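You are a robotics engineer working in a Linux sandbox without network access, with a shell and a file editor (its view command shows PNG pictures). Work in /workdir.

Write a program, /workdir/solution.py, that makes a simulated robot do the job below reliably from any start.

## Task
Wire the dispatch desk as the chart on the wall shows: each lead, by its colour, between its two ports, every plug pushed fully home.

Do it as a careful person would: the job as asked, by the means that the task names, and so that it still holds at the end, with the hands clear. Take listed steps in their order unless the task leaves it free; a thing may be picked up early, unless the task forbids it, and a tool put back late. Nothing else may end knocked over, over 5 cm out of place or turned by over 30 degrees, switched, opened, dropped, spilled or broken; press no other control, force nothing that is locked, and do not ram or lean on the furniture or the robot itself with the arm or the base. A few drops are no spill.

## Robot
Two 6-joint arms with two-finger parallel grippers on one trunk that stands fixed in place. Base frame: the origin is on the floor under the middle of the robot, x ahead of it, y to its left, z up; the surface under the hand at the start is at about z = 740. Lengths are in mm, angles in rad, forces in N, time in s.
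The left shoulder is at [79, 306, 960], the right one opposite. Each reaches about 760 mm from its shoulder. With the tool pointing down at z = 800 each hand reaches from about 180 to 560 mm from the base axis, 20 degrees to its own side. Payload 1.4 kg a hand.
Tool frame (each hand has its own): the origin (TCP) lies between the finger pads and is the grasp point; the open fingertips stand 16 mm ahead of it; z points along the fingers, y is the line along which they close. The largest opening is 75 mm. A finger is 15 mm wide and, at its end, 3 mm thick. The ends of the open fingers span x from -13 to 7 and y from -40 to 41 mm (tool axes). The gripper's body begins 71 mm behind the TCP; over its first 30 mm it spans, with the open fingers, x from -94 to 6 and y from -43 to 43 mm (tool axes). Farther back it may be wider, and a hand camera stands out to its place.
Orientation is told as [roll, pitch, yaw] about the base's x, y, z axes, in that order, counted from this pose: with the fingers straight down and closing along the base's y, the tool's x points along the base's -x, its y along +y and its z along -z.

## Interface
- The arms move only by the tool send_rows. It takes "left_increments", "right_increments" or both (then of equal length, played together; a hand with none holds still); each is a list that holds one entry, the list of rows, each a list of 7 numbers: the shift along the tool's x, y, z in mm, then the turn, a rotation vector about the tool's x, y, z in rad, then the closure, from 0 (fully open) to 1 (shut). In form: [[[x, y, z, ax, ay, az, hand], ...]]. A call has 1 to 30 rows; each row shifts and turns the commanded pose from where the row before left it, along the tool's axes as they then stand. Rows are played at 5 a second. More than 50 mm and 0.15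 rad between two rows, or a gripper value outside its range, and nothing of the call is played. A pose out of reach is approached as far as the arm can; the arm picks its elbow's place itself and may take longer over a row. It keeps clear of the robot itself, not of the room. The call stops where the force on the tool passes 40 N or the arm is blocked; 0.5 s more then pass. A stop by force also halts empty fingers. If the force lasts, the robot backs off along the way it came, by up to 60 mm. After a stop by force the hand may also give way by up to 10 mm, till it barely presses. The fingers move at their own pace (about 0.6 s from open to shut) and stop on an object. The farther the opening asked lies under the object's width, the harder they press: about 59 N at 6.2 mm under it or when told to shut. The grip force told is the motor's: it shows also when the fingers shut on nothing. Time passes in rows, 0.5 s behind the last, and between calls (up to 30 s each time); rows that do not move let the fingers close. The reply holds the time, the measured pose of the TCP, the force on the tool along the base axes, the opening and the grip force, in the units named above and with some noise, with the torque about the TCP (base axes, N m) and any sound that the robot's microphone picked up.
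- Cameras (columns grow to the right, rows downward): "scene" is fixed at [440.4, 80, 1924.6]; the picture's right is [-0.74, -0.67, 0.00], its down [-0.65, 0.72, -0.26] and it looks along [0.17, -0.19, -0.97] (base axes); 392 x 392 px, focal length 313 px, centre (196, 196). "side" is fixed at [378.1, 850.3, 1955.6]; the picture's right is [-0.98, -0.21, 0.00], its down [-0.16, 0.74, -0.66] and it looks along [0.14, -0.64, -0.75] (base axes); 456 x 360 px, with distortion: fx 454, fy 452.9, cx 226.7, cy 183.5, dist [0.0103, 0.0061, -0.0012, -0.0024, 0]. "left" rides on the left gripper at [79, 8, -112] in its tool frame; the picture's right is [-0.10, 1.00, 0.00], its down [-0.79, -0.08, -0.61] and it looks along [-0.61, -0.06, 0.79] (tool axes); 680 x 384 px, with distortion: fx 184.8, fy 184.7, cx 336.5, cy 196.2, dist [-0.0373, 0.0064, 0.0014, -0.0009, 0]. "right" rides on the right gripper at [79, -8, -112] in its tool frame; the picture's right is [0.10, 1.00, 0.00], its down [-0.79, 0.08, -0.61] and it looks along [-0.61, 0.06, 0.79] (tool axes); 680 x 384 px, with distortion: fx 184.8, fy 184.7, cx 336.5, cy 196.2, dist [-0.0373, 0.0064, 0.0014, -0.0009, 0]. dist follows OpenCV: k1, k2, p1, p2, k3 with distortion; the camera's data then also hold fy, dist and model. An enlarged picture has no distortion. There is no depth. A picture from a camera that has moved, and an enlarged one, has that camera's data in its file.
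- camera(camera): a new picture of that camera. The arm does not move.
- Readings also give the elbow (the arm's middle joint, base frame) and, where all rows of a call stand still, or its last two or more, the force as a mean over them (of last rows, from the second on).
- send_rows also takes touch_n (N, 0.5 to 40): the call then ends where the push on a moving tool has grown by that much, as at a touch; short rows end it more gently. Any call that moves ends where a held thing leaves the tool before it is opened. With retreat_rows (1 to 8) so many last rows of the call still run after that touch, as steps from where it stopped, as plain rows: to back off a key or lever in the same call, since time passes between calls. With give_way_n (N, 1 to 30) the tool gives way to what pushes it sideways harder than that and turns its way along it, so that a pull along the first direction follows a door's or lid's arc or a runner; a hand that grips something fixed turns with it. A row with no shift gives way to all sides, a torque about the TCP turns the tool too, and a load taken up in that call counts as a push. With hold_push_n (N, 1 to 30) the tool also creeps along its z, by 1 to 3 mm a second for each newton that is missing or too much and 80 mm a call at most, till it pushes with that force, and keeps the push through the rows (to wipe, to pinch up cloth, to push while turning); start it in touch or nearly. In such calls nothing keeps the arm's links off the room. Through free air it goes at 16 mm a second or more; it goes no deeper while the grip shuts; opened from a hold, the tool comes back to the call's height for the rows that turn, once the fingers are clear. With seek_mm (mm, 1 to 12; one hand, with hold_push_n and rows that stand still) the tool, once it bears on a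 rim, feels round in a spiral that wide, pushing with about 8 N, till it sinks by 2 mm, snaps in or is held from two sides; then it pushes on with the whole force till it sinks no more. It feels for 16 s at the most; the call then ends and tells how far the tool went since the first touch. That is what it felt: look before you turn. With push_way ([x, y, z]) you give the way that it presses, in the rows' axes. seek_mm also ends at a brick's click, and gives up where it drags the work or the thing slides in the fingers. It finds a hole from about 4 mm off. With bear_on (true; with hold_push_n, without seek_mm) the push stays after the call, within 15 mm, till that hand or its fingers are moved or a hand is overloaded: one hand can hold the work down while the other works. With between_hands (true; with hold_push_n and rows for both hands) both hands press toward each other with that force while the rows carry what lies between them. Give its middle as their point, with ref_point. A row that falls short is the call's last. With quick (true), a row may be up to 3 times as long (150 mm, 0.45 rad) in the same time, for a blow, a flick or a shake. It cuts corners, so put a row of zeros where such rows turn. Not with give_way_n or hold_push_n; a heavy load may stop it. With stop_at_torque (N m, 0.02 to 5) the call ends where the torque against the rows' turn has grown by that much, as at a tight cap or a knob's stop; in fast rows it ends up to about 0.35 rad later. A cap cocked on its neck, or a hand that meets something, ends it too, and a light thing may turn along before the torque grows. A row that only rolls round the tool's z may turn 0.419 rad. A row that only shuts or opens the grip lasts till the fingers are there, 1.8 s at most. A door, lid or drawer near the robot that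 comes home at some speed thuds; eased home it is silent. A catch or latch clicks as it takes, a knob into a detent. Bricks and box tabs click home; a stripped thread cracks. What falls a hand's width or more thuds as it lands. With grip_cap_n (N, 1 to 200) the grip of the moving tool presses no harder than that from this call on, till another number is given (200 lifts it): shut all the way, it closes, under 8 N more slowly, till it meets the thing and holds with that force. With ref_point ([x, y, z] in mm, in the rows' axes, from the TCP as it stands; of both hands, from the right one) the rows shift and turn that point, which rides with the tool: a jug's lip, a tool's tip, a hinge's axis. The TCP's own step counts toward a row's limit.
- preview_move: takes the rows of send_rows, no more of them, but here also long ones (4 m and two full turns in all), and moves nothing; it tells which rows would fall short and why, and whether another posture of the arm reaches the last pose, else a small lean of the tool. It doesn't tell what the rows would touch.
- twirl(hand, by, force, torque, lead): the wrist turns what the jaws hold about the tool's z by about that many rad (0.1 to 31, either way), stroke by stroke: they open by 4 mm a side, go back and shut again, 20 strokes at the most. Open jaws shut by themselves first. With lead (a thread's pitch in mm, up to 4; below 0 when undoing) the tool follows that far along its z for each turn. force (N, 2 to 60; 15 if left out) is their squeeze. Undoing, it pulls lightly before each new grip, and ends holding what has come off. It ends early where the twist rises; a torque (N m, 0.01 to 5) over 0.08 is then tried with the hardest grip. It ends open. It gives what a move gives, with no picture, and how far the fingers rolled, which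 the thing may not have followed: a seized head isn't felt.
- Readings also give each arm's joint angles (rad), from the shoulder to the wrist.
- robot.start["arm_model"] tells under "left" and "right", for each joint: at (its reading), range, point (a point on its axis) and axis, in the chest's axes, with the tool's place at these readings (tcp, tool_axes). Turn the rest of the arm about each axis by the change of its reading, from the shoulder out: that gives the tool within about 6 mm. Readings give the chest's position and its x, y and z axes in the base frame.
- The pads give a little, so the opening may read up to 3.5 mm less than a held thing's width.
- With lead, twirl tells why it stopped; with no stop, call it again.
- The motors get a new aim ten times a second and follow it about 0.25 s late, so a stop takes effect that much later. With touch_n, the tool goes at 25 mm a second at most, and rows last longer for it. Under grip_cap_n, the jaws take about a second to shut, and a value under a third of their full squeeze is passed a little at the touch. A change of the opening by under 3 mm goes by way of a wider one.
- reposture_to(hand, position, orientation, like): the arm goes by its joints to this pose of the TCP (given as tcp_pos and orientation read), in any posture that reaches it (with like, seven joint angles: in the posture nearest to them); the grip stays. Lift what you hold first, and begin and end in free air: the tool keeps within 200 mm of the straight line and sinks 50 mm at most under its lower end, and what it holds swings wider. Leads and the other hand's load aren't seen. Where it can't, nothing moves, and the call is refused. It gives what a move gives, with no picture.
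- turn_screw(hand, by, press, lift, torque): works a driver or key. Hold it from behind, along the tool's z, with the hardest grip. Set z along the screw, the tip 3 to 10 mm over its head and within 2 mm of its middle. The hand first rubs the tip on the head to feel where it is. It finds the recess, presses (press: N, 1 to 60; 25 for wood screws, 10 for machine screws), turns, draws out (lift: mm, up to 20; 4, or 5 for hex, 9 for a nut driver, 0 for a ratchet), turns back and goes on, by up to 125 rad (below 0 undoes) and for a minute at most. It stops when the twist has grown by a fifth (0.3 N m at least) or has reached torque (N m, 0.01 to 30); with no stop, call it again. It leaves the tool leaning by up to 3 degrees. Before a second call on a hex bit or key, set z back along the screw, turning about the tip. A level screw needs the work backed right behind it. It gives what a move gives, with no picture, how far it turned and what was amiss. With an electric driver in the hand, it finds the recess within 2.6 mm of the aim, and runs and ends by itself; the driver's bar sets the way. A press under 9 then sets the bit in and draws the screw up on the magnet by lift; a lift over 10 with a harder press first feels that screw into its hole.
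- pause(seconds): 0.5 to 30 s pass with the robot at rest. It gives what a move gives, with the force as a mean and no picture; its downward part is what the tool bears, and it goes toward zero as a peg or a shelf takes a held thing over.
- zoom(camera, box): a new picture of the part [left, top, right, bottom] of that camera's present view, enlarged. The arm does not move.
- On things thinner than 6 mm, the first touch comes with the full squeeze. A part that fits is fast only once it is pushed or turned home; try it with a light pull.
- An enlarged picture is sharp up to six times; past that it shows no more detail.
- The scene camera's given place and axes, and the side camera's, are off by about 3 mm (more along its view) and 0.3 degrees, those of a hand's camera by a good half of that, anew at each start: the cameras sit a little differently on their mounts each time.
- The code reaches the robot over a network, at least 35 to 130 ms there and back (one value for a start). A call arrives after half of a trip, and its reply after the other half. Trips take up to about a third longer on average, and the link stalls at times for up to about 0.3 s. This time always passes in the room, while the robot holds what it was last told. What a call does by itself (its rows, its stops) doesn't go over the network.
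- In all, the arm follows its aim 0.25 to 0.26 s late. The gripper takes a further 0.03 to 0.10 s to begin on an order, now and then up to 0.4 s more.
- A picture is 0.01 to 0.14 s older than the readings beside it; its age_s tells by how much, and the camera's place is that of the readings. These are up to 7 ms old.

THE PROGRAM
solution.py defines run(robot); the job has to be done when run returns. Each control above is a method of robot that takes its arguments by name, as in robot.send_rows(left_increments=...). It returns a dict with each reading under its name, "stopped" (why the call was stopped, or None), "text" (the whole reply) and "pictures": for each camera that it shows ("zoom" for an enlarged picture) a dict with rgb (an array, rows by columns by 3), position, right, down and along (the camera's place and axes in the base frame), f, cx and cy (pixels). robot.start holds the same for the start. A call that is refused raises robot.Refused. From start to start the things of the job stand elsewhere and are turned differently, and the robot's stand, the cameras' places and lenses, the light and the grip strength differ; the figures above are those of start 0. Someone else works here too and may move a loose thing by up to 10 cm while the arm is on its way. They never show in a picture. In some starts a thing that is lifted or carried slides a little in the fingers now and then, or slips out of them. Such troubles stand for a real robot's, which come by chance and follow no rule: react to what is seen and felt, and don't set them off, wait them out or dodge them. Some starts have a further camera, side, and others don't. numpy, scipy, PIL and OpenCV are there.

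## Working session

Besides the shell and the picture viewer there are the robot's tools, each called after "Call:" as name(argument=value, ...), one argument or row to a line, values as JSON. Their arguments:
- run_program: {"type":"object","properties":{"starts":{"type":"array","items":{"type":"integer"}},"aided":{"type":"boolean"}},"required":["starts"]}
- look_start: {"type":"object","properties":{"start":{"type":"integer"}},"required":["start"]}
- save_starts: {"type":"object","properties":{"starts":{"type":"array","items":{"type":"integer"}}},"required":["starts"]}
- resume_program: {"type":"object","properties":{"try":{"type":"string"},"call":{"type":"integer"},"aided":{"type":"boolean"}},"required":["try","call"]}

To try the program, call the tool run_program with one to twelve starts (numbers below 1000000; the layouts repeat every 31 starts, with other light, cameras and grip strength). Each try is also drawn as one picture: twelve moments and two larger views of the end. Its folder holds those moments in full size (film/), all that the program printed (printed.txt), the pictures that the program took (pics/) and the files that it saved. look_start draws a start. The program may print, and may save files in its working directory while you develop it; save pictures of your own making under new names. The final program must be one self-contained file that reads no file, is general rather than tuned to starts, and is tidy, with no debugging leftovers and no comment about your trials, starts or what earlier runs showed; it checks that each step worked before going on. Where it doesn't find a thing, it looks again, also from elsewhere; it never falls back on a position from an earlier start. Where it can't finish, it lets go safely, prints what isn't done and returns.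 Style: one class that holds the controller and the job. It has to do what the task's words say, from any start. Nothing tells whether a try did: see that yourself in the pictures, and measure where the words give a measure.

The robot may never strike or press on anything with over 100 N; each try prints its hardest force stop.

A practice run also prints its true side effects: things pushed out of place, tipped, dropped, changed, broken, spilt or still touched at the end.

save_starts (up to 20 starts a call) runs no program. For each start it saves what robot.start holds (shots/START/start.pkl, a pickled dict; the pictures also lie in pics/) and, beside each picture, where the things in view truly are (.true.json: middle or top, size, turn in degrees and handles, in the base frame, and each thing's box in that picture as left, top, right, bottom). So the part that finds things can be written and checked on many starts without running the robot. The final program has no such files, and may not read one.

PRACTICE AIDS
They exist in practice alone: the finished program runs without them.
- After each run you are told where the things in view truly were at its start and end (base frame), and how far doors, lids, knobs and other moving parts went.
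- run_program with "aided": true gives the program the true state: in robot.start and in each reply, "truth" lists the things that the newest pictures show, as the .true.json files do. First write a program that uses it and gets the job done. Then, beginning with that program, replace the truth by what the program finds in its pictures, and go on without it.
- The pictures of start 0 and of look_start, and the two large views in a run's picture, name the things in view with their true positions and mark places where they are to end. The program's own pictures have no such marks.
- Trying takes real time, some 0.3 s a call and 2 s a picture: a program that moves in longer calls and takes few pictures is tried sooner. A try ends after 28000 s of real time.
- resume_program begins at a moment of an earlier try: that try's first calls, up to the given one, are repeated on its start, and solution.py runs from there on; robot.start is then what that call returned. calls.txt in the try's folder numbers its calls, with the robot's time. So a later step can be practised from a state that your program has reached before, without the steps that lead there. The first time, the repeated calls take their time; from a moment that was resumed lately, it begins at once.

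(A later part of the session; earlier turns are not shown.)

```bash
        spots = corners(np.arange(-8, 9) - at, np.arange(-half - 9, half + 9.1), 0)
        cover = sum(self.on_map(lead, apply(plug, spots)) * (name != colour or np.abs(spots[:, 1]) > half + 4)
                    for name, lead in self.desk.leads.items())
        return min(1.0, 4 * np.mean(cover))

    def best_grasp(self, port, plug):
        """The best way to take a plug: fit for plugging if that can be had, else for laying it aside."""
        level = lying(plug.kind, middle_of(plug.pose), heading(plug.pose))
        clutter = {at: self.clutter(port.colour, plug.kind, level, at) for at in (GRIP_AT, 23, 14, 7)}
        failed = [old for old in self.failed_grasps if same_plug(level, old.plug)]
        options = []
        for hand, lean, yaw, at, tilt in product(self.hands, (LEAN, 20, 0, -20), (0, 180), clutter, (0, 16, -16)):
            on_plug = grasp_on(PLUGS[plug.kind].height, yaw, lean, at)
            tool = level @ pose(about("x", tilt)) @ on_plug
            room, space = self.can_grasp(hand, tool)
            if space < 0:
                continue
            direct = lean == LEAN and yaw == 0 and at >= GRIP_AT and self.can_plug(hand, port, on_plug)
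            way = (hand.name, lean, yaw, at, tilt)
            cost = (abs(at - GRIP_AT) * 4 + 300 * clutter[at] if direct else
                    110 + abs(at - 14) + abs(lean - 10) / 2 + yaw / 3 + 150 * clutter[at])
            cost += 300 * max(0, 0.18 - room) + 10 * max(0, 14 - space) + 3 * abs(tilt)
            cost += sum(12 * sum(new == tried for new, tried in zip(way, old.way)) for old in failed)
            options.append(Record(hand=hand, port=port, way=way, plug=level, tool=tool, cost=cost, phantom=False))
        return min(options, key=lambda grasp: grasp.cost, default=None)

    def next_grasp(self, pairs):
        """Chooses among a lead's plugs; the end that pulls the other after it is the better."""
        grasps = [grasp for grasp in (self.best_grasp(*pair) for pair in pairs) if grasp and grasp.cost < 400]
        return min(grasps, default=None, key=lambda grasp: grasp.cost - sum(
            np.linalg.norm(middle_of(plug.pose) - self.port_pose(grasp.port)[:3, 3])
            for port, plug in pairs if port is not grasp.port))

    def resting_place(self, hand, port):
        """Where to lay the held plug so that a hand can take it for plugging.

        A plug that is held on its side is set on an edge, from where it falls flat.
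        """
        on_plug, here = inverse(self.held(hand)), hand.plug.taken_from
        wanted = grasp_on(PLUGS[port.kind].height, 0, LEAN, GRIP_AT)
        takers = [taker for taker in self.hands if self.room(taker, self.port_pose(port) @ wanted) > 0.12]
        before = apply(self.port_pose(port), (-130, 0, 0))[:2]
        anchor = apply(self.port_pose(self.partner(port)), (-TAIL - 30, 0, 0))[:2]
        spots = corners(np.arange(self.desk.edge + 90, self.desk.front - 75, 11),
                        self.desk.points[0, 80:-80:17, 1], 0)[:, :2]
        moves = spots - middle_of(here)[:2]
        costs = (0.4 * np.linalg.norm(moves, axis=1) + 0.4 * np.maximum(0, -moves @ here[:2, 0])
                 + 0.35 * np.linalg.norm(spots - before, axis=1)
                 + 4 * np.maximum(0, 32 - self.on_map(self.distance_map(port.colour), spots)))
        if self.partner(port).filled:
            slack = max(np.linalg.norm(place - anchor) for place in (middle_of(here)[:2], before))
            costs += 8 * np.maximum(0, np.linalg.norm(spots - anchor, axis=1) - max(slack - 30, 150))
        options = []
        for index, yaw, roll in product(np.argsort(costs)[:180:3], range(-120, 121, 20),
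                                        (38, -38) if hand.plug.on_side else (0,)):
            spot = lying(port.kind, spots[index], yaw, 0, 90 + np.sign(roll) * 90 - roll if roll else 0)
            room, space = self.can_grasp(hand, spot @ on_plug)
            if space < 14:
                continue
            ease = max([self.room(taker, spot @ pose(about("x", roll - 180 * (roll > 0))) @ wanted)
                        for taker in takers], default=0)
            level = lying(port.kind, spots[index], yaw)
            ease -= max(0, 18 - clearance(apply(level @ wanted, hand_shape(28)), self.obstacles())) / 30
            untwists = roll * (level[:2, 1] @ (anchor - spots[index])) * (-1) ** (port.rolls // 2) <= 0
            options.append((costs[index] + 0.5 * abs(wrap(yaw - heading(here))) + 0.1 * abs(yaw)
                            + 400 * max(0, 0.4 - ease) + 200 * max(0, 0.15 - room) + 150 * (not untwists)
                            + 100 * self.clutter(port.colour, port.kind, level, GRIP_AT), spot))
        return min(options, key=lambda option: option[0], default=(0, here))[1]

    # ---- taking a plug and laying it down

    def look_at_lying(self, hand, colour, kinds, guess):
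        picture = self.close_view(hand, middle_of(guess), 150)
        view = self.view(hand.name, picture, self.camera(hand), colour)
        fits = [fit_lying(view, kind, [lying(kind, middle_of(guess), heading(guess) + yaw)
                                       for yaw in (*range(-24, 25, 6), 170, 180, 190)],
                          grid((26, 1.3), (26, 1.3), (0, 1))) for kind in kinds]
        if max(fit.merit for fit in fits) < 0.96:
            fits = [fit_tilted(view, fit) for fit in fits]
        return max(fits, key=lambda fit: fit.merit)

    def descend(self, hand, tool):
        """Lowers the tool to about this pose, until the fingers meet the desk."""
        self.steer(hand, shifted(tool, UP * 22))
        self.steer(hand, shifted(tool, UP * 14))
        for rise in (3, -1.5, -3.5, -5.5):
            self.steer(hand, shifted(tool, UP * rise))
            if self.tool(hand)[2, 3] > tool[2, 3] + rise + (1.3 if rise < 0 else 3.0):
                break

    def close_on(self, hand, expected):
        """Grips a plug; where more is caught, the fingers slide down close along it and grip again."""
        width = self.grip(hand, 0.0)
        if width > expected - 0.4:
            self.grip(hand, width + 7)
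            tool = self.tool(hand)
            self.command(hand, self.angles_for(hand, shifted(tool, UP * 8)))
            self.grip(hand, expected + 2.5)
            self.command(hand, self.angles_for(hand, shifted(tool, -UP * 2)))
            width = self.grip(hand, 0.0)
        return width + PAD_GIVE

    def take(self, grasp):
        """Grips a plug and lifts it; returns the port that this plug turns out to be for."""
        hand, colour, (_, lean, yaw, at, tilt) = grasp.hand, grasp.port.colour, grasp.way
        ports = {port.kind: port for port in self.open_ports(colour) + [grasp.port]}
        hand.opening = 40.0
        self.travel(hand, shifted(grasp.tool, UP * HOVER))
        plug = self.look_at_lying(hand, colour, ports, grasp.plug)
        direction, pitch, roll = attitude(plug.pose)
        if plug.merit < 0.6 or abs(wrap(direction - heading(grasp.plug))) > 90:
            grasp.phantom = True
            raise RuntimeError(f"the {colour} plug does not lie as it was seen")
        across, height = PLUGS[plug.kind].width, PLUGS[plug.kind].height
        if abs(roll) > 55:
            across, height, roll = height, across, roll - np.sign(roll) * 90
        if abs(roll) > 14:
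            tilt = np.clip(roll - np.sign(roll) * 10, -30, 30)
        on_plug = grasp_on(height, yaw, lean, at)
        tool = turned(middle_of(plug.pose), direction, np.clip(pitch, -4, 20), tilt) @ on_plug
        if self.room(hand, tool) < 0.01:
            raise RuntimeError(f"the {colour} plug lies out of the wrist's reach")
        hand.opening = across + 12
        self.descend(hand, tool)
        width = self.close_on(hand, across)
        if not 8.5 < width < 21:
            raise RuntimeError(f"the fingers did not close on the {colour} plug")
        misfit, kind, on_side = min((abs(size - width) + 0.5 * (kind != plug.kind), kind, on_side) for kind in ports
                                    for on_side, size in enumerate((PLUGS[kind].width, PLUGS[kind].height)))
        if misfit > 1.4:
            kind, on_side = plug.kind, across < height
        gripped = self.tool(hand) @ inverse(on_plug) @ pose(about("x", 90 * on_side))
        gripped[2, 3] += (middle_of(plug.pose) - middle_of(gripped))[2] / 2
        hand.plug = Record(colour=colour, kind=kind, on_side=on_side, square=misfit <= 1.4 and not on_side,
                           least_opening=7.0, taken_from=gripped, in_camera=inverse(self.camera(hand)) @ gripped)
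        self.command(hand, self.angles_for(hand, shifted(tool, UP * HOVER)), 12.0)
        self.check_hold(hand)
        return ports[kind]

    def measure_hold(self, hand, picture=None, least=0.65):
        """Fits the plug between the fingers; returns whether the fit was good enough to keep."""
        plug, prior = hand.plug, self.camera(hand) @ hand.plug.in_camera
        picture = picture or self.close_view(hand, middle_of(prior), 75)
        view = self.view(hand.name, picture, self.camera(hand), plug.colour)
        pivot = pose(None, (-GRIP_AT, 0, 0))
        guesses = search_plug(view, plug.kind, [prior @ pivot @ pose(about("y", pitch)) @ inverse(pivot)
                                                for pitch in range(-20, 17, 4)],
                              grid((6, 3), (4, 0.8), (6, 0.8)) @ prior[:3, :3].T, 4)
        fit = max((fit_plug(view, plug.kind, start, prior, spread([4, 3, 3], [2, 5, 1]), True)
                   for start in [prior] + [guess for _, guess in guesses]),
                  key=lambda each: each.quality + outline_score(view, plug.kind, each.pose))
        if fit.quality > least:
            plug.in_camera = inverse(self.camera(hand)) @ fit.pose
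        plug.quality = fit.quality
        return fit.quality > least

    def let_go(self, hand):
        """Opens the fingers a little and draws them back."""
        hand.plug = None
        self.grip(hand, np.clip(self.readings[f"{hand.name}_opening"] + 12, 20.0, 40.0))
        tool = self.tool(hand)
        self.command(hand, self.angles_for(hand, shifted(tool, UP * 25 - tool[:3, 2] * 20)), 10.0)

    def lay_down(self, hand, port):
        spot = self.resting_place(hand, port)
        tool = spot @ inverse(self.held(hand))
        port.rolls += hand.plug.on_side
        self.travel(hand, shifted(tool, UP * 16))
        for rise in (8, 3, -1, -4):
            self.steer(hand, shifted(tool, UP * rise))
            if rise < 8 and self.tool(hand)[2, 3] > tool[2, 3] + rise + 1.5:
                break
        self.let_go(hand)
        port.plug_seen = middle_of(spot)

    def cable_grasp(self, colour, goal):
        """A hand and a pose of its tool for gripping a lead's cable near a place."""
        spots, directions = find_cable(self.desk.leads[colour], self.desk.points)
        if len(spots) == 0:
            raise RuntimeError(f"the {colour} lead is nowhere on the desk")
        costs = (np.abs(np.linalg.norm(spots - goal(spots), axis=1) - 30 - 15 * (self.setbacks[colour] % 4))
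                 + 8 * np.maximum(0, 20 - self.on_map(self.distance_map(colour), spots)))
        for index in np.argsort(costs)[::6]:
            for lean, hand, yaw in product((0, 20, -20), self.hands, (0, 180)):
                tool = flat(*spots[index, :2], directions[index] + yaw) @ grasp_on(0, 0, lean, 0)
                room, space = self.can_grasp(hand, tool)
                if room > 0.2 and space > 12:
                    return hand, tool, spots[index]
        raise RuntimeError(f"the {colour} lead is out of reach")

    def tug(self, colour, pairs):
        """Draws a lead by its cable into the open, when its plug cannot be seen or taken."""
        def loose_end(spots):
            if pairs:
                return middle_of(pairs[0][1].pose)
            if spots[:, 0].min() < self.desk.edge + 12:
                return spots[spots[:, 0].argmin()]
            return spots[np.linalg.norm(spots - anchor, axis=1).argmax()]

        port = self.open_ports(colour)[0]
        anchor = apply(self.port_pose(self.partner(port)), (-TAIL - 20, 0, 0))
        hand, tool, spot = self.cable_grasp(colour, loose_end)
        hand.opening = 40.0
        self.travel(hand, shifted(tool, UP * HOVER))
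        view = self.view(hand.name, self.close_view(hand, spot, 150), self.camera(hand), colour)
        points = desk_points(spot - 35, spot + 35) - UP * 3.5
        seen = find_cable(seen_at(view, view.like, points), points)[0] - spot
        if len(seen) == 0:
            raise RuntimeError(f"the {colour} cable does not lie where it was seen")
        tool = shifted(tool, seen[np.linalg.norm(seen, axis=1).argmin()] * (1, 1, 0))
        hand.opening = 20.0
        self.descend(hand, tool)
        self.grip(hand, 0.0)
        goal = np.array([self.desk.front - 120, np.clip(self.port_pose(port)[1, 3], spot[1] - 120, spot[1] + 120),
                         spot[2]])
        if self.partner(port).filled:
            reach = np.linalg.norm(spot - anchor) / np.linalg.norm(goal - anchor)
            goal[:2] = (anchor + (goal - anchor) * min(1.0, 0.9 * reach))[:2]
        self.travel(hand, shifted(tool, (goal - spot) / 3 + UP * 70))
        self.travel(hand, shifted(tool, goal - spot + UP * 15), 130.0)
        self.let_go(hand)
        port.plug_seen = None

    # ---- plugging

    def tip(self, hand, port):
        """Where the held plug's tip is: how deep in the port, and how far left of it and above it."""
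        return apply(inverse(self.port_pose(port)) @ self.tool(hand) @ self.held(hand),
                     (PLUGS[port.kind].tip[0], 0, 0))

    def tool_at(self, hand, port, tip):
        """The tool's pose that holds the plug square to its port, with the tip at this place."""
        return (self.port_pose(port) @ pose(None, np.subtract(tip, (PLUGS[port.kind].tip[0], 0, 0)))
                @ inverse(self.held(hand)))

    def line_of_sight(self, hand):
        """The way from the camera to the held plug's tip, in the plug's axes, per mm of depth."""
        way = (PLUGS[hand.plug.kind].tip[0], 0, 0) - inverse(hand.plug.in_camera)[:3, 3]
        return way / way[0]

    def look_at_port(self, hand, port, width, fresh=None):
        """Measures the port's front; returns the picture."""
        picture = self.close_view(hand, apply(self.port_pose(port), (0, 0.2 * port.across, -8)), width)
        if port.device not in self.track(hand, picture, fresh) and not fresh:
            self.loosen(self.devices[port.device], (12, 12, 6))
            if port.device not in self.track(hand, picture):
                return None
        return picture

    def bring(self, hand, port):
        """Carries the plug to a little before its port, stopping beside it to measure the front."""
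        side = np.sign(apply(inverse(self.port_pose(port)), self.port_pose(self.partner(port))[:3, 3])[1])
        lowest = 75.0 if self.partner(port).filled or port.kind == "net" else 110.0
        self.loosen(self.devices[port.device], (1, 1, 0.5))
        for tip in ((-55, 32 * side, 25), (-55, -32 * side, 40)):
            self.travel(hand, self.tool_at(hand, port, tip), lowest)
            if self.look_at_port(hand, port, 240):
                self.steer(hand, self.tool_at(hand, port, (-30, 0, 14)), 12.0)
                return
        self.sought.add(port.device)
        raise RuntimeError(f"the {port.device} is not where it was")

    def aim(self, hand, port, offset):
        """Moves the tip up to the mouth of the port.

        It goes along the camera's line of sight, so that an error in the plug's distance does no harm.
        """
        for depth in (-16, -10):
            self.steer(hand, self.tool_at(hand, port, offset + depth * self.line_of_sight(hand)))
        self.measure_hold(hand, self.look_at_port(hand, port, 140, port.device), 0.85)
        sight = self.line_of_sight(hand)
        for depth in (-7, -5, -4, -3.5, -3.2, -3, -3):
            self.steer(hand, self.tool_at(hand, port, offset + depth * sight))
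            tip = self.tip(hand, port)
            if depth > -6 and np.abs(tip - offset - tip[0] * sight).max() < 0.5:
                break

    def feed(self, hand, port, offset):
        """Goes on until the tip meets resistance."""
        tension, sight = self.tension(hand), self.line_of_sight(hand)
        for depth in (2, 5, 8, 11, 14):
            tip = offset + np.r_[depth, min(depth, 3) * sight[1:]]
            self.command(hand, self.angles_for(hand, self.tool_at(hand, port, tip)) + tension, 3.0)
            if self.tip(hand, port)[0] < depth - 2.5:
                break

    def press(self, hand, port, push, down=0.0):
        """Winds up the soft joints so that the tip pushes into the port and down, the plug staying square."""
        tool = self.tool_at(hand, port, self.tip(hand, port))
        force = self.port_pose(port)[:3, :3] @ (push, 0, -down)
        point = apply(self.held(hand), (PLUGS[port.kind].tip[0] - 2, 0, 0))
        angles = (self.angles_for(hand, tool)
                  + joint_torques(hand.arm, joint_angles(hand.arm, tool), force, point) / STIFFNESS)
        played = self.play(hand, self.ramp_to(hand, joint_angles(hand.arm, hand.aim), angles, 40.0))
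        self.check_hold(hand)
        return played

    def push_home(self, hand, port):
        """Pushes ever harder, and also down so that the device stays put; returns whether it snapped."""
        self.heard.discard("snap")
        first = self.tip(hand, port)
        for push in (5, 8, 11, 13, 15, 17, 19, 21):
            played = self.press(hand, port, push, 1.1 * (push - 5))
            moved = self.tip(hand, port) - first
            depth = moved[0] - FLEX * (push - 3)
            if ("snap" in self.heard or not played or abs(moved[1]) > 5 or moved[2] < -5
                    or depth > PLUGS[port.kind].tip[0] + 2 or (push >= 13 and depth < 0.7)):
                break
        self.press(hand, port, 0.0)
        self.loosen(self.devices[port.device], (2, 1.5, 1))
        return "snap" in self.heard

    def back_out(self, hand, port):
        """Pulls lightly; returns whether the plug came free, which one that is home does not."""
        first = self.tip(hand, port)[0]
        for pull in (2.0, 3.5, 5.0, 6.5, 8.0):
            self.press(hand, port, -pull, -0.7 * pull)
            if self.tip(hand, port)[0] + FLEX * pull < first - 4:
                self.command(hand, self.angles_for(hand, self.tool_at(hand, port, (-30, 0, 10))), 15.0)
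                return True
        self.press(hand, port, 0.0)
        return False

    def plug_in(self, hand, port):
        self.bring(hand, port)
        for offset in np.array([(0, 0, 0), (0, 0, 0.7), (0, 0, -1.5), (0, 1.3, 1), (0, -1.3, 1)]):
            self.aim(hand, port, offset)
            if not self.can_plug(hand, port, inverse(self.held(hand))):
                break
            self.feed(hand, port, offset)
            if self.push_home(hand, port) or not self.back_out(hand, port):
                port.filled, port.plug_seen = True, None
                self.let_go(hand)
                return
            over_desk = self.port_pose(port) @ pose(about("y", 22), (-70, 0, 5)) @ inverse(self.held(hand))
            self.travel(hand, over_desk, 0.0)
            self.measure_hold(hand)
            self.bring(hand, port)
        raise RuntimeError(f"the {port.colour} plug did not go into the {port.device}")

    # ---- checking the plugs that are in

    def shows_plug(self, port):
        """Whether the last survey shows the lead's colour before this port."""
        spots = apply(self.port_pose(port), corners(range(-32, -15, 2), range(-4, 5, 2), 3))[None]
        views = [self.view("scene", tile.picture, tile.camera, port.colour) for tile in self.desk.tiles]
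        return max(seen_at(view, view.like, spots).mean() for view in views) > 0.3

    def inspect(self, port):
        """Looks closely at a plug that may have come loose, and pushes it home again if it still hangs in."""
        on_plug = grasp_on(PLUGS[port.kind].height, 0, LEAN, GRIP_AT)
        hand = max(self.hands, key=lambda each: self.room(each, self.port_pose(port) @ on_plug))
        if not all(other.parked for other in self.hands if other is not hand):
            self.park()
        hand.opening, port.inspected = 40.0, True
        self.travel(hand, self.port_pose(port) @ pose(None, (-25, 0, 75)) @ on_plug)
        picture = self.look_at_port(hand, port, 200)
        if not picture:
            self.sought.add(port.device)
            raise RuntimeError(f"the {port.device} is not where it was")
        home = self.port_pose(port)
        score, plug = search_plug(self.view(hand.name, picture, self.camera(hand), port.colour), port.kind,
                                  [home @ pose(None, (-5, 0, 0))], grid((7, 0.5), (2, 0.5), (0, 1)) @ home[:3, :3].T)[0]
        if score < 0.2:
            port.filled = False
        elif (inverse(home) @ plug)[0, 3] < -2.5:
            hand.opening = PLUGS[port.kind].width + 12
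            for shift in ((-10, 0, 25), (-3, 0, 8), (0, 0, 0)):
                self.steer(hand, plug @ pose(None, shift) @ on_plug, 15.0)
            self.grip(hand, 0.0)
            hand.plug = Record(colour=port.colour, kind=port.kind, least_opening=7.0,
                               in_camera=inverse(on_plug @ self.camera_on_tool(hand)))
            port.filled = self.push_home(hand, port) or not self.back_out(hand, port)
            self.let_go(hand)

    def check_plugs(self):
        """Inspects the plugs that are in doubt; returns whether there were any."""
        if "pop" in self.heard:
            self.heard.discard("pop")
            self.in_doubt = [port for port in self.ports if port.filled]
        self.in_doubt = self.in_doubt or [port for port in self.ports
                                          if port.filled and not port.inspected and not self.shows_plug(port)]
        any_in_doubt = bool(self.in_doubt)
        self.in_doubt.sort(key=lambda port: self.port_pose(port)[1, 3])
        while self.in_doubt:
            self.inspect(self.in_doubt.pop())
        return any_in_doubt

    # ---- the job

    def handle(self, grasp):
        """Takes one plug, and plugs it in or lays it where it can be taken for that."""
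        hand = grasp.hand
        self.failed_grasps.append(grasp)
        port = self.take(grasp)
        try:
            if grasp.way[1:3] == (LEAN, 0) and hand.plug.square:
                self.measure_hold(hand)
                if self.can_plug(hand, port, inverse(self.held(hand))):
                    self.plug_in(hand, port)
        finally:
            if hand.plug:
                self.lay_down(hand, port)

    def work_on(self, colour):
        """Brings a lead one step on."""
        self.setbacks[colour] += 1
        pairs = (self.assign(colour, self.search_from_above(colour))
                 or self.assign(colour, self.search_by_hand(colour)))
        grasp = self.next_grasp(pairs)
        if grasp:
            self.handle(grasp)
        else:
            self.tug(colour, pairs)

    def step(self):
        """Looks at the desk and does the next thing; returns whether there was anything to do."""
        if self.sought:
            self.find_devices()
        if not self.known:
            return False
        self.survey()
        if self.check_plugs():
            return True
        colour = self.next_lead()
        if colour:
            self.work_on(colour)
        return bool(colour)

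    def run(self):
        for _ in range(60):
            try:
                if not self.step():
                    break
            except (RuntimeError, self.robot.Refused) as setback:
                print(f"Trying again: {setback}.")
                for hand in self.hands:
                    if not hand.parked:
                        self.let_go(hand)
        for port in self.ports:
            if not port.filled:
                print(f"Not done: the {port.colour} lead is not in the {port.device}'s {port.label} port.")
E
sed -i 's/        self.failed_grasps = \[\]/        self.failed_grasps = []\n        self.in_doubt = []/' src/m_core.py
cat > dev/trace.py <<'E'


import pickle, time, traceback, copy
np.set_printoptions(precision=1,suppress=True,linewidth=200)
CAP=1000
def extra(st): return [l for l in st['text'].split('\n') if not l.startswith(('left_','right_','t:','chest','left joints','right joints','stops so far'))]
def show(T): return np.r_[T[:3,3],np.degrees(turn_vector(T[:3,:3]))]
class Enough(BaseException): pass
class Proxy:
    def __init__(s,r,start=None,n=0): s.r=r; s.start=start or r.start; s.Refused=r.Refused; s.n=n; s.truth=r.start.get('truth'); s.t0=r.start['t']; s.dead=False
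    def __getattr__(s,k):
        def call(**kw):
            if s.dead: raise Enough()
            s.n+=1; out=getattr(s.r,k)(**kw); s.truth=out.get('truth',s.truth); s.dead=out.get('t',0)>s.t0+CAP
            return out
        return call
class Traced(DeskWiring):
    def __init__(s,robot):
        super().__init__(Proxy(robot)); s.open()
    def open(s): s.f=open('trace.txt','w'); s.log=[]; s.moves=[]; s.stack=[]; s.snaps={}
    def snap(s): s.snaps[s.robot.n]=copy.deepcopy({k:v for k,v in vars(s).items() if k not in('robot','f','log','moves','stack','snaps','desk','readings')})
    def say(s,*a): print(f"[{s.robot.n} {s.readings['t']:.0f}]"+' '*len(s.stack),*a,file=s.f,flush=True)
    def true_plug(s,h,colour=None,dev=None):
        colour=colour or h.plug.colour
        T=[t for t in s.robot.truth or [] if t['name']==colour+' plug']
        if not T: return ''
        t=min(T,key=lambda t:np.linalg.norm(t['centre']-s.tool(h)[:3,3]))
        return f"TRUE {t['centre']} yaw {wrap(t['yaw']+90)} tilt {t['tilt']} "+' '.join(f"dev {d['centre'][:2]} {wrap(d['yaw']+90)}" for d in s.robot.truth if d['name'].split()[-1]==dev and 'yaw' in d)
    def enlarged(s,name,pixel,factor):
        p=super().enlarged(name,pixel,factor); h={h.name:h for h in s.hands}.get(name)
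        s.log.append(dict(n=s.robot.n,name=name,stack=list(s.stack),picture={k:v for k,v in p.items() if k!='rgb'},png=cv2.imencode('.png',p['rgb'])[1].tobytes(),truth=s.robot.truth,state=s.state.copy(),
            camera=s.camera(h) if h else None,tool=s.tool(h) if h else None,plug=dict(vars(h.plug)) if h and h.plug else None,readings={k:v for k,v in s.readings.items() if k not in('pictures','truth','arm_model')},desk=s.desk_colours.get(name),
            port=dict(vars(s.port)) if getattr(s,'port',None) else None,guess=getattr(s,'guess',None),filled=[p.filled for p in s.ports]))
        return p
    def play(s,h,postures):
        ok=super().play(h,postures); e=extra(s.readings)
        s.moves.append((s.robot.n,h.name,list(s.stack),joint_angles(h.arm,h.aim),s.read_angles(h),s.readings[h.name+'_wrist_force'],len(postures),s.readings[h.name+'_opening']))
        if e: s.say('!',e)
        return ok
def hook(name,before=None,after=None):
    if not hasattr(DeskWiring,name): return
    def f(s,*a,**k):
        if name=='step': s.snap()
        if before: s.say(name,*before(s,*a))
        s.stack.append(name); t=time.process_time()
        try: r=getattr(DeskWiring,name)(s,*a,**k)
        except Exception as e:
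            if not getattr(e,'said',0): s.say('SETBACK',e); e.said=1
            raise
        finally: s.stack.pop()
        if after: s.say(name,'->',*after(s,r,*a),f'cpu {time.process_time()-t:.1f}' if time.process_time()-t>1 else '')
        return r
    setattr(Traced,name,f)
def _h(s,g):
    s.port=p=g.port; s.guess=g.plug; return (p.colour,p.device,g.way,round(g.cost),middle_of(g.plug)[:2].round(),round(heading(g.plug)))
def _i(s,p): s.port=p; return (p.colour,p.device)
brief=lambda r:','.join(f"({f.kind} {middle_of(f.pose)[0]:.0f} {middle_of(f.pose)[1]:.0f} {heading(f.pose):.0f} m{f.merit:.2f})" for f in r)
force=lambda s,h:s.readings[h.name+'_wrist_force']
heldtip=lambda s,h: show(leaning((0,0,0),0,LEAN)@s.held(h))
hook('handle',_h)
hook('tug',lambda s,c,p:(c,len(p)))
hook('inspect',_i,lambda s,r,p:(p.filled,))
hook('discover',None,lambda s,r,*a:(r,))
hook('find_devices',None,lambda s,r:[s.state[p].round(1) for n,p in s.devices.items()])
hook('survey',None,lambda s,r:((s.desk.tiles[0].camera-camera_pose(s.desk.tiles[0].picture))[:2,3],s.desk.edge,round(s.desk.front)))
hook('search_from_above',None,lambda s,r,c:(c,brief(r),))
hook('search_by_hand',None,lambda s,r,c:(c,brief(r),))
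hook('next_grasp',None,lambda s,r,p:(len(p),))
hook('look_at_lying',None,lambda s,r,h,c,*a:(r.kind,round(r.merit,2),apply(r.pose,((PLUGS[r.kind].tip[0]-38)/2,0,0)),np.round(attitude(r.pose)),s.true_plug(h,c)))
hook('grip',None,lambda s,r,h,o:(round(o,1),r,'z',round(apply(s.tool(h),FINGERTIP)[:,2].min()-DESK,1),force(s,h)))
hook('measure_hold',None,lambda s,r,h,*a:(round(h.plug.quality,2),heldtip(s,h)))
hook('look_at_port',None,lambda s,r,h,p,*a:(bool(r),s.tip(h,p) if h.plug else '',s.state[s.devices[p.device]],s.true_plug(h,p.colour,p.device)))
hook('aim',None,lambda s,r,h,p,o:(o,s.tip(h,p),force(s,h),s.true_plug(h)))
hook('feed',None,lambda s,r,h,p,o:(s.tip(h,p),force(s,h),s.true_plug(h,None,p.device)))
hook('press',None,lambda s,r,h,p,F,*a:(f'F {F:.1f}',s.tip(h,p),show(inverse(s.port_pose(p))@s.tool(h)@s.held(h))[3:],force(s,h),s.true_plug(h,None,p.device)))
hook('push_home',None,lambda s,r,*a:(r,))
hook('back_out',None,lambda s,r,*a:(r,))
hook('resting_place',None,lambda s,r,*a:(middle_of(r).round(),np.round(attitude(r))))
for n in ('step','take','bring','lay_down','let_go','travel','steer','descend'): hook(n)
def go(J):
    try: J.run()
    except Enough: print('time cap')
    except Exception: J.say(traceback.format_exc()); print(traceback.format_exc()[-400:])
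    finally:
        pickle.dump((J.log,J.moves,dict(J.robot.start)),open('log.pkl','wb')); pickle.dump(J.snaps,open('snaps.pkl','wb'))
def resumed(robot,run,n):
    J=Traced.__new__(Traced); vars(J).update(pickle.load(open(f'/workdir/runs/{run}/snaps.pkl','rb'))[n])
    J.robot=Proxy(robot,pickle.load(open(f'/workdir/runs/{run}/log.pkl','rb'))[2],n); J.readings=robot.start; J.desk=None; J.open()
    return J
def run(robot): go(Traced(robot))
E
cat > tools/fake.py <<'E'
# dry run of survey + planning on logged scene pictures: fake.py run n
from t25 import *
exec(open('/workdir/dev/trace.py').read())
def fake(run,n,out=sys.stdout):
    log,moves,st=load(run); es=[e for e in log if n<=e['n']<n+3]; it=iter(es)
    class R:
        start=st; Refused=Exception
        def zoom(s,camera,box): return {'text':'','pictures':{'zoom':pic(next(it))}}
    os.chdir('/tmp'); J=Traced(R()); os.chdir('/workdir'); J.f=out; e=es[0]
    J.state=e['state']; J.readings=e['readings']; J.known=set(DEVICES); J.sought=set()
    for p,f in zip(J.ports,e['filled']): p.filled=f
    for h in J.hands: h.parked=True
    J.survey(); return J,e
def mapview(J):
    d=J.desk; top=np.zeros(d.points.shape,np.float32)
    for t in d.tiles: v=J.view('scene',t.picture,t.camera,'black'); top[:,t.own]=seen_at(v,v.balanced,d.points[:,t.own])
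    im=np.uint8(np.clip(top*200,0,255)); im[d.free^ndimage.binary_erosion(d.free)]=(255,0,255)
    im[d.leads['white']>0.5]=(0,255,255); return im
if __name__=='__main__':
    ims=[]
    for a in sys.argv[1:]:
        run,n=a.split(':'); J,e=fake(run,int(n)); print('next',J.next_lead(),[J.shows_plug(p) for p in J.ports if p.filled]); ims.append(label(mapview(J),a))
        for c in CHART:
            if J.open_ports(c):
                pairs=J.assign(c,DeskWiring.search_from_above(J,c)); t=time.time(); g=DeskWiring.next_grasp(J,pairs)
                print(c,brief([p[1] for p in pairs]),g and _h(J,g)[1:4],round(time.time()-t,1))
    sheet(ims,2,'view/a.png',0.65)
E
./build.sh dev && python tools/fake.py 011_start0:17 011_start1:15 011_start2:145 011_start3:178 011_start1:2141 011_start3:2802
```

```text
[3 53] survey -> [-12.  -6.] 235.0 528 
next black []
green (usb_c 382 86 97 m0.98),(usb_a 443 -413 -83 m0.98) ('printer', ('right', 20, 0, 14, 0), 115) 0.4
red (barrel 343 6 83 m0.96),(barrel 299 -343 -97 m0.98) ('printer', ('right', 20, 0, 14, 0), 115) 0.5
black (barrel 266 -50 139 m0.94),(barrel 367 -386 -93 m0.98) ('power', ('right', 40.0, 0, 7, 0), 162) 0.5
yellow (net 435 -40 95 m0.86),(net 457 -335 -86 m0.84) ('power', ('right', 40.0, 0, 19.0, 0), 0) 0.4
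white (usb_a 266 82 95 m0.97),(usb_c 293 -211 -89 m0.84) ('scale', ('right', 0, 0, 14, 0), 115) 0.3
[3 48] survey -> [-26. -11.] 227.0 515 
next green []
green (usb_c 442 218 91 m0.96),(usb_a 449 -282 -90 m0.96) ('printer', ('left', 20, 0, 14, 0), 115) 0.4
red (barrel 269 145 96 m0.96),(barrel 308 -205 -83 m0.98) ('printer', ('right', 20, 0, 14, 0), 115) 0.4
black (barrel 384 202 90 m0.96),(barrel 382 -169 -91 m0.95) ('power', ('left', 0, 0, 14, 0), 115) 0.4
yellow (net 350 126 91 m0.81),(net 352 -166 -90 m0.93) ('power', ('right', 20, 0, 14, 0), 115) 0.4
white (usb_a 287 53 78 m0.91),(usb_c 266 -238 -88 m0.87) ('scale', ('right', 0, 0, 14, 0), 115) 0.5
[3 282] survey -> [-28.   3.] 164.0 462 
next green [np.False_, np.True_]
green (usb_c 362 116 92 m0.97),(usb_a 383 -386 -86 m0.97) ('printer', ('right', 20, 0, 14, 0), 121) 0.6
red (barrel 253 45 94 m0.96),(barrel 273 -307 -85 m0.95) ('printer', ('right', 40.0, 0, 19.0, 0), 0) 0.7
yellow (net 302 80 80 m0.73),(net 286 -214 -96 m0.83) ('power', ('right', 40.0, 0, 19.0, 0), 18) 0.7
white (usb_a 219 39 87 m0.85),(usb_c 209 -257 -97 m0.84) ('computer', ('right', 40.0, 0, 19.0, 16), 48) 0.4
[3 238] survey -> [-28.  10.] 220.0 510 
next black []
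green (usb_c 465 146 80 m0.88),(usb_a 393 -197 5 m0.92) ('computer', ('right', 40.0, 0, 19.0, 0), 55) 0.4
red (barrel 301 -93 95 m0.83),(barrel 336 -444 -85 m0.97) ('printer', ('right', 20, 0, 7, 0), 122) 0.4
black (barrel 375 -12 89 m0.89),(barrel 375 -385 -89 m0.96) ('power', ('right', 40.0, 0, 19.0, 0), 0) 0.4
yellow (net 342 -51 92 m0.72),(net 342 -346 -89 m0.83) ('power', ('right', 40.0, 0, 19.0, 0), 96) 0.4
white (usb_a 242 -27 94 m0.78),(usb_c 260 -325 -87 m0.85) ('scale', ('right', 40.0, 0, 19.0, 0), 0) 0.4
[3 2670] survey -> [-26.  -4.] 227.0 522 
next yellow [np.True_, np.True_]
green (usb_c 397 368 45 m0.96),(usb_a 420 -57 -64 m0.97) ('printer', ('left', 40.0, 0, 19.0, 0), 0) 0.3
red (barrel 255 150 105 m0.97),(barrel 305 -198 -83 m0.98) ('printer', ('right', 20, 0, 14, 0), 115) 0.4
black (barrel 329 139 -54 m0.95) ('power', ('left', 40.0, 0, 19.0, 0), 0) 0.3
yellow (net 362 176 72 m0.84) ('power', ('left', 40.0, 0, 19.0, 0), 27) 0.2
white (usb_a 287 60 78 m0.90),(usb_c 266 -230 -88 m0.89) ('scale', ('right', 0, 0, 14, 0), 115) 0.4
[3 3261] survey -> [-28.  10.] 220.0 512 
next black [np.True_, np.True_, np.True_, np.True_]
green (usb_a 393 -100 10 m0.86) ('computer', ('right', 40.0, 0, 19.0, 0), 72) 0.2
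black (barrel 472 -1 -1 m0.90) None 0.1
yellow (net 281 -31 110 m0.78),(net 413 -76 -11 m0.91) ('computer', ('left', 20, 0, 23, 0), 154) 0.4
white (usb_a 234 -27 96 m0.78),(usb_c 259 -324 -87 m0.85) ('scale', ('right', 40.0, 0, 19.0, 0), 0) 0.4
```

View /workdir/view/a.png

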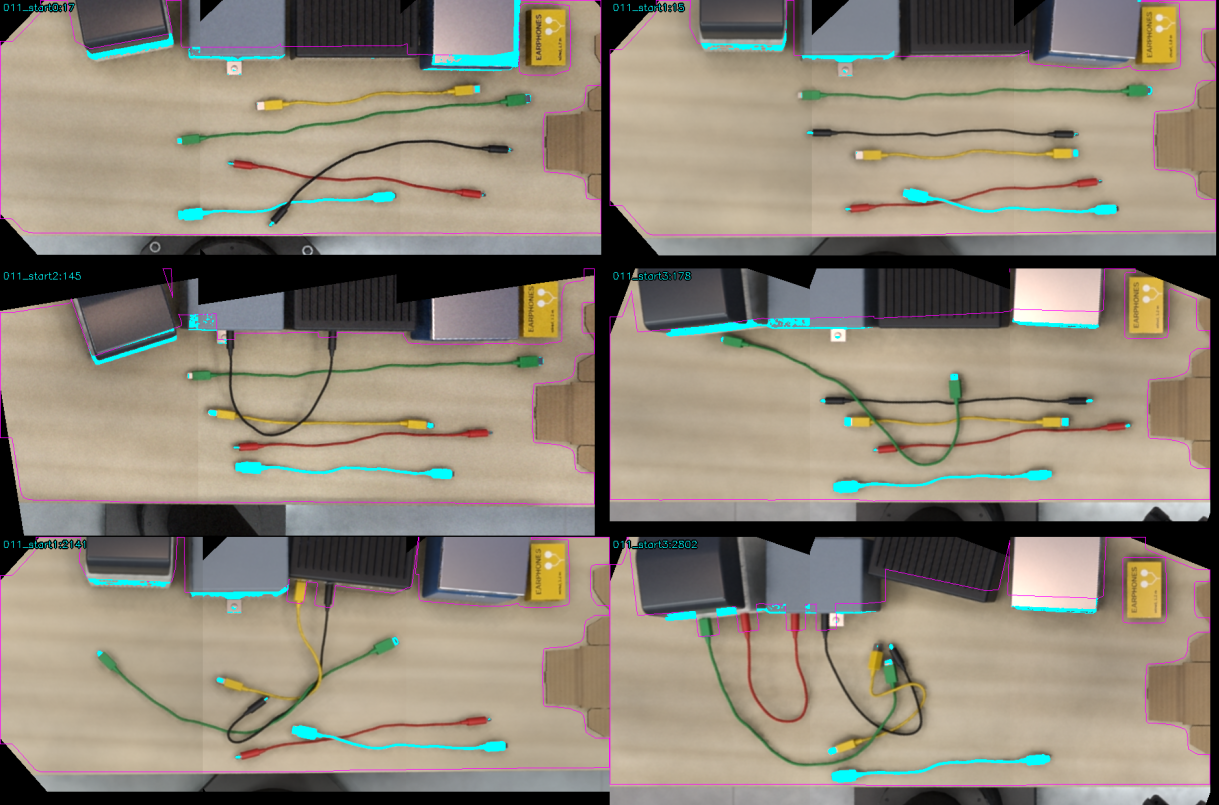

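```bash
cd /workdir && ls && wc -l src/*
```

```text
__pycache__
build.sh
dev
old
pics
runs
shots
solution.py
src
start0
tools
view
  130 src/a_geom.py
  205 src/b_faces.py
  114 src/c_arm.py
  285 src/d_plugs.py
  340 src/m_core.py
  606 src/n_job.py
 1680 total
```

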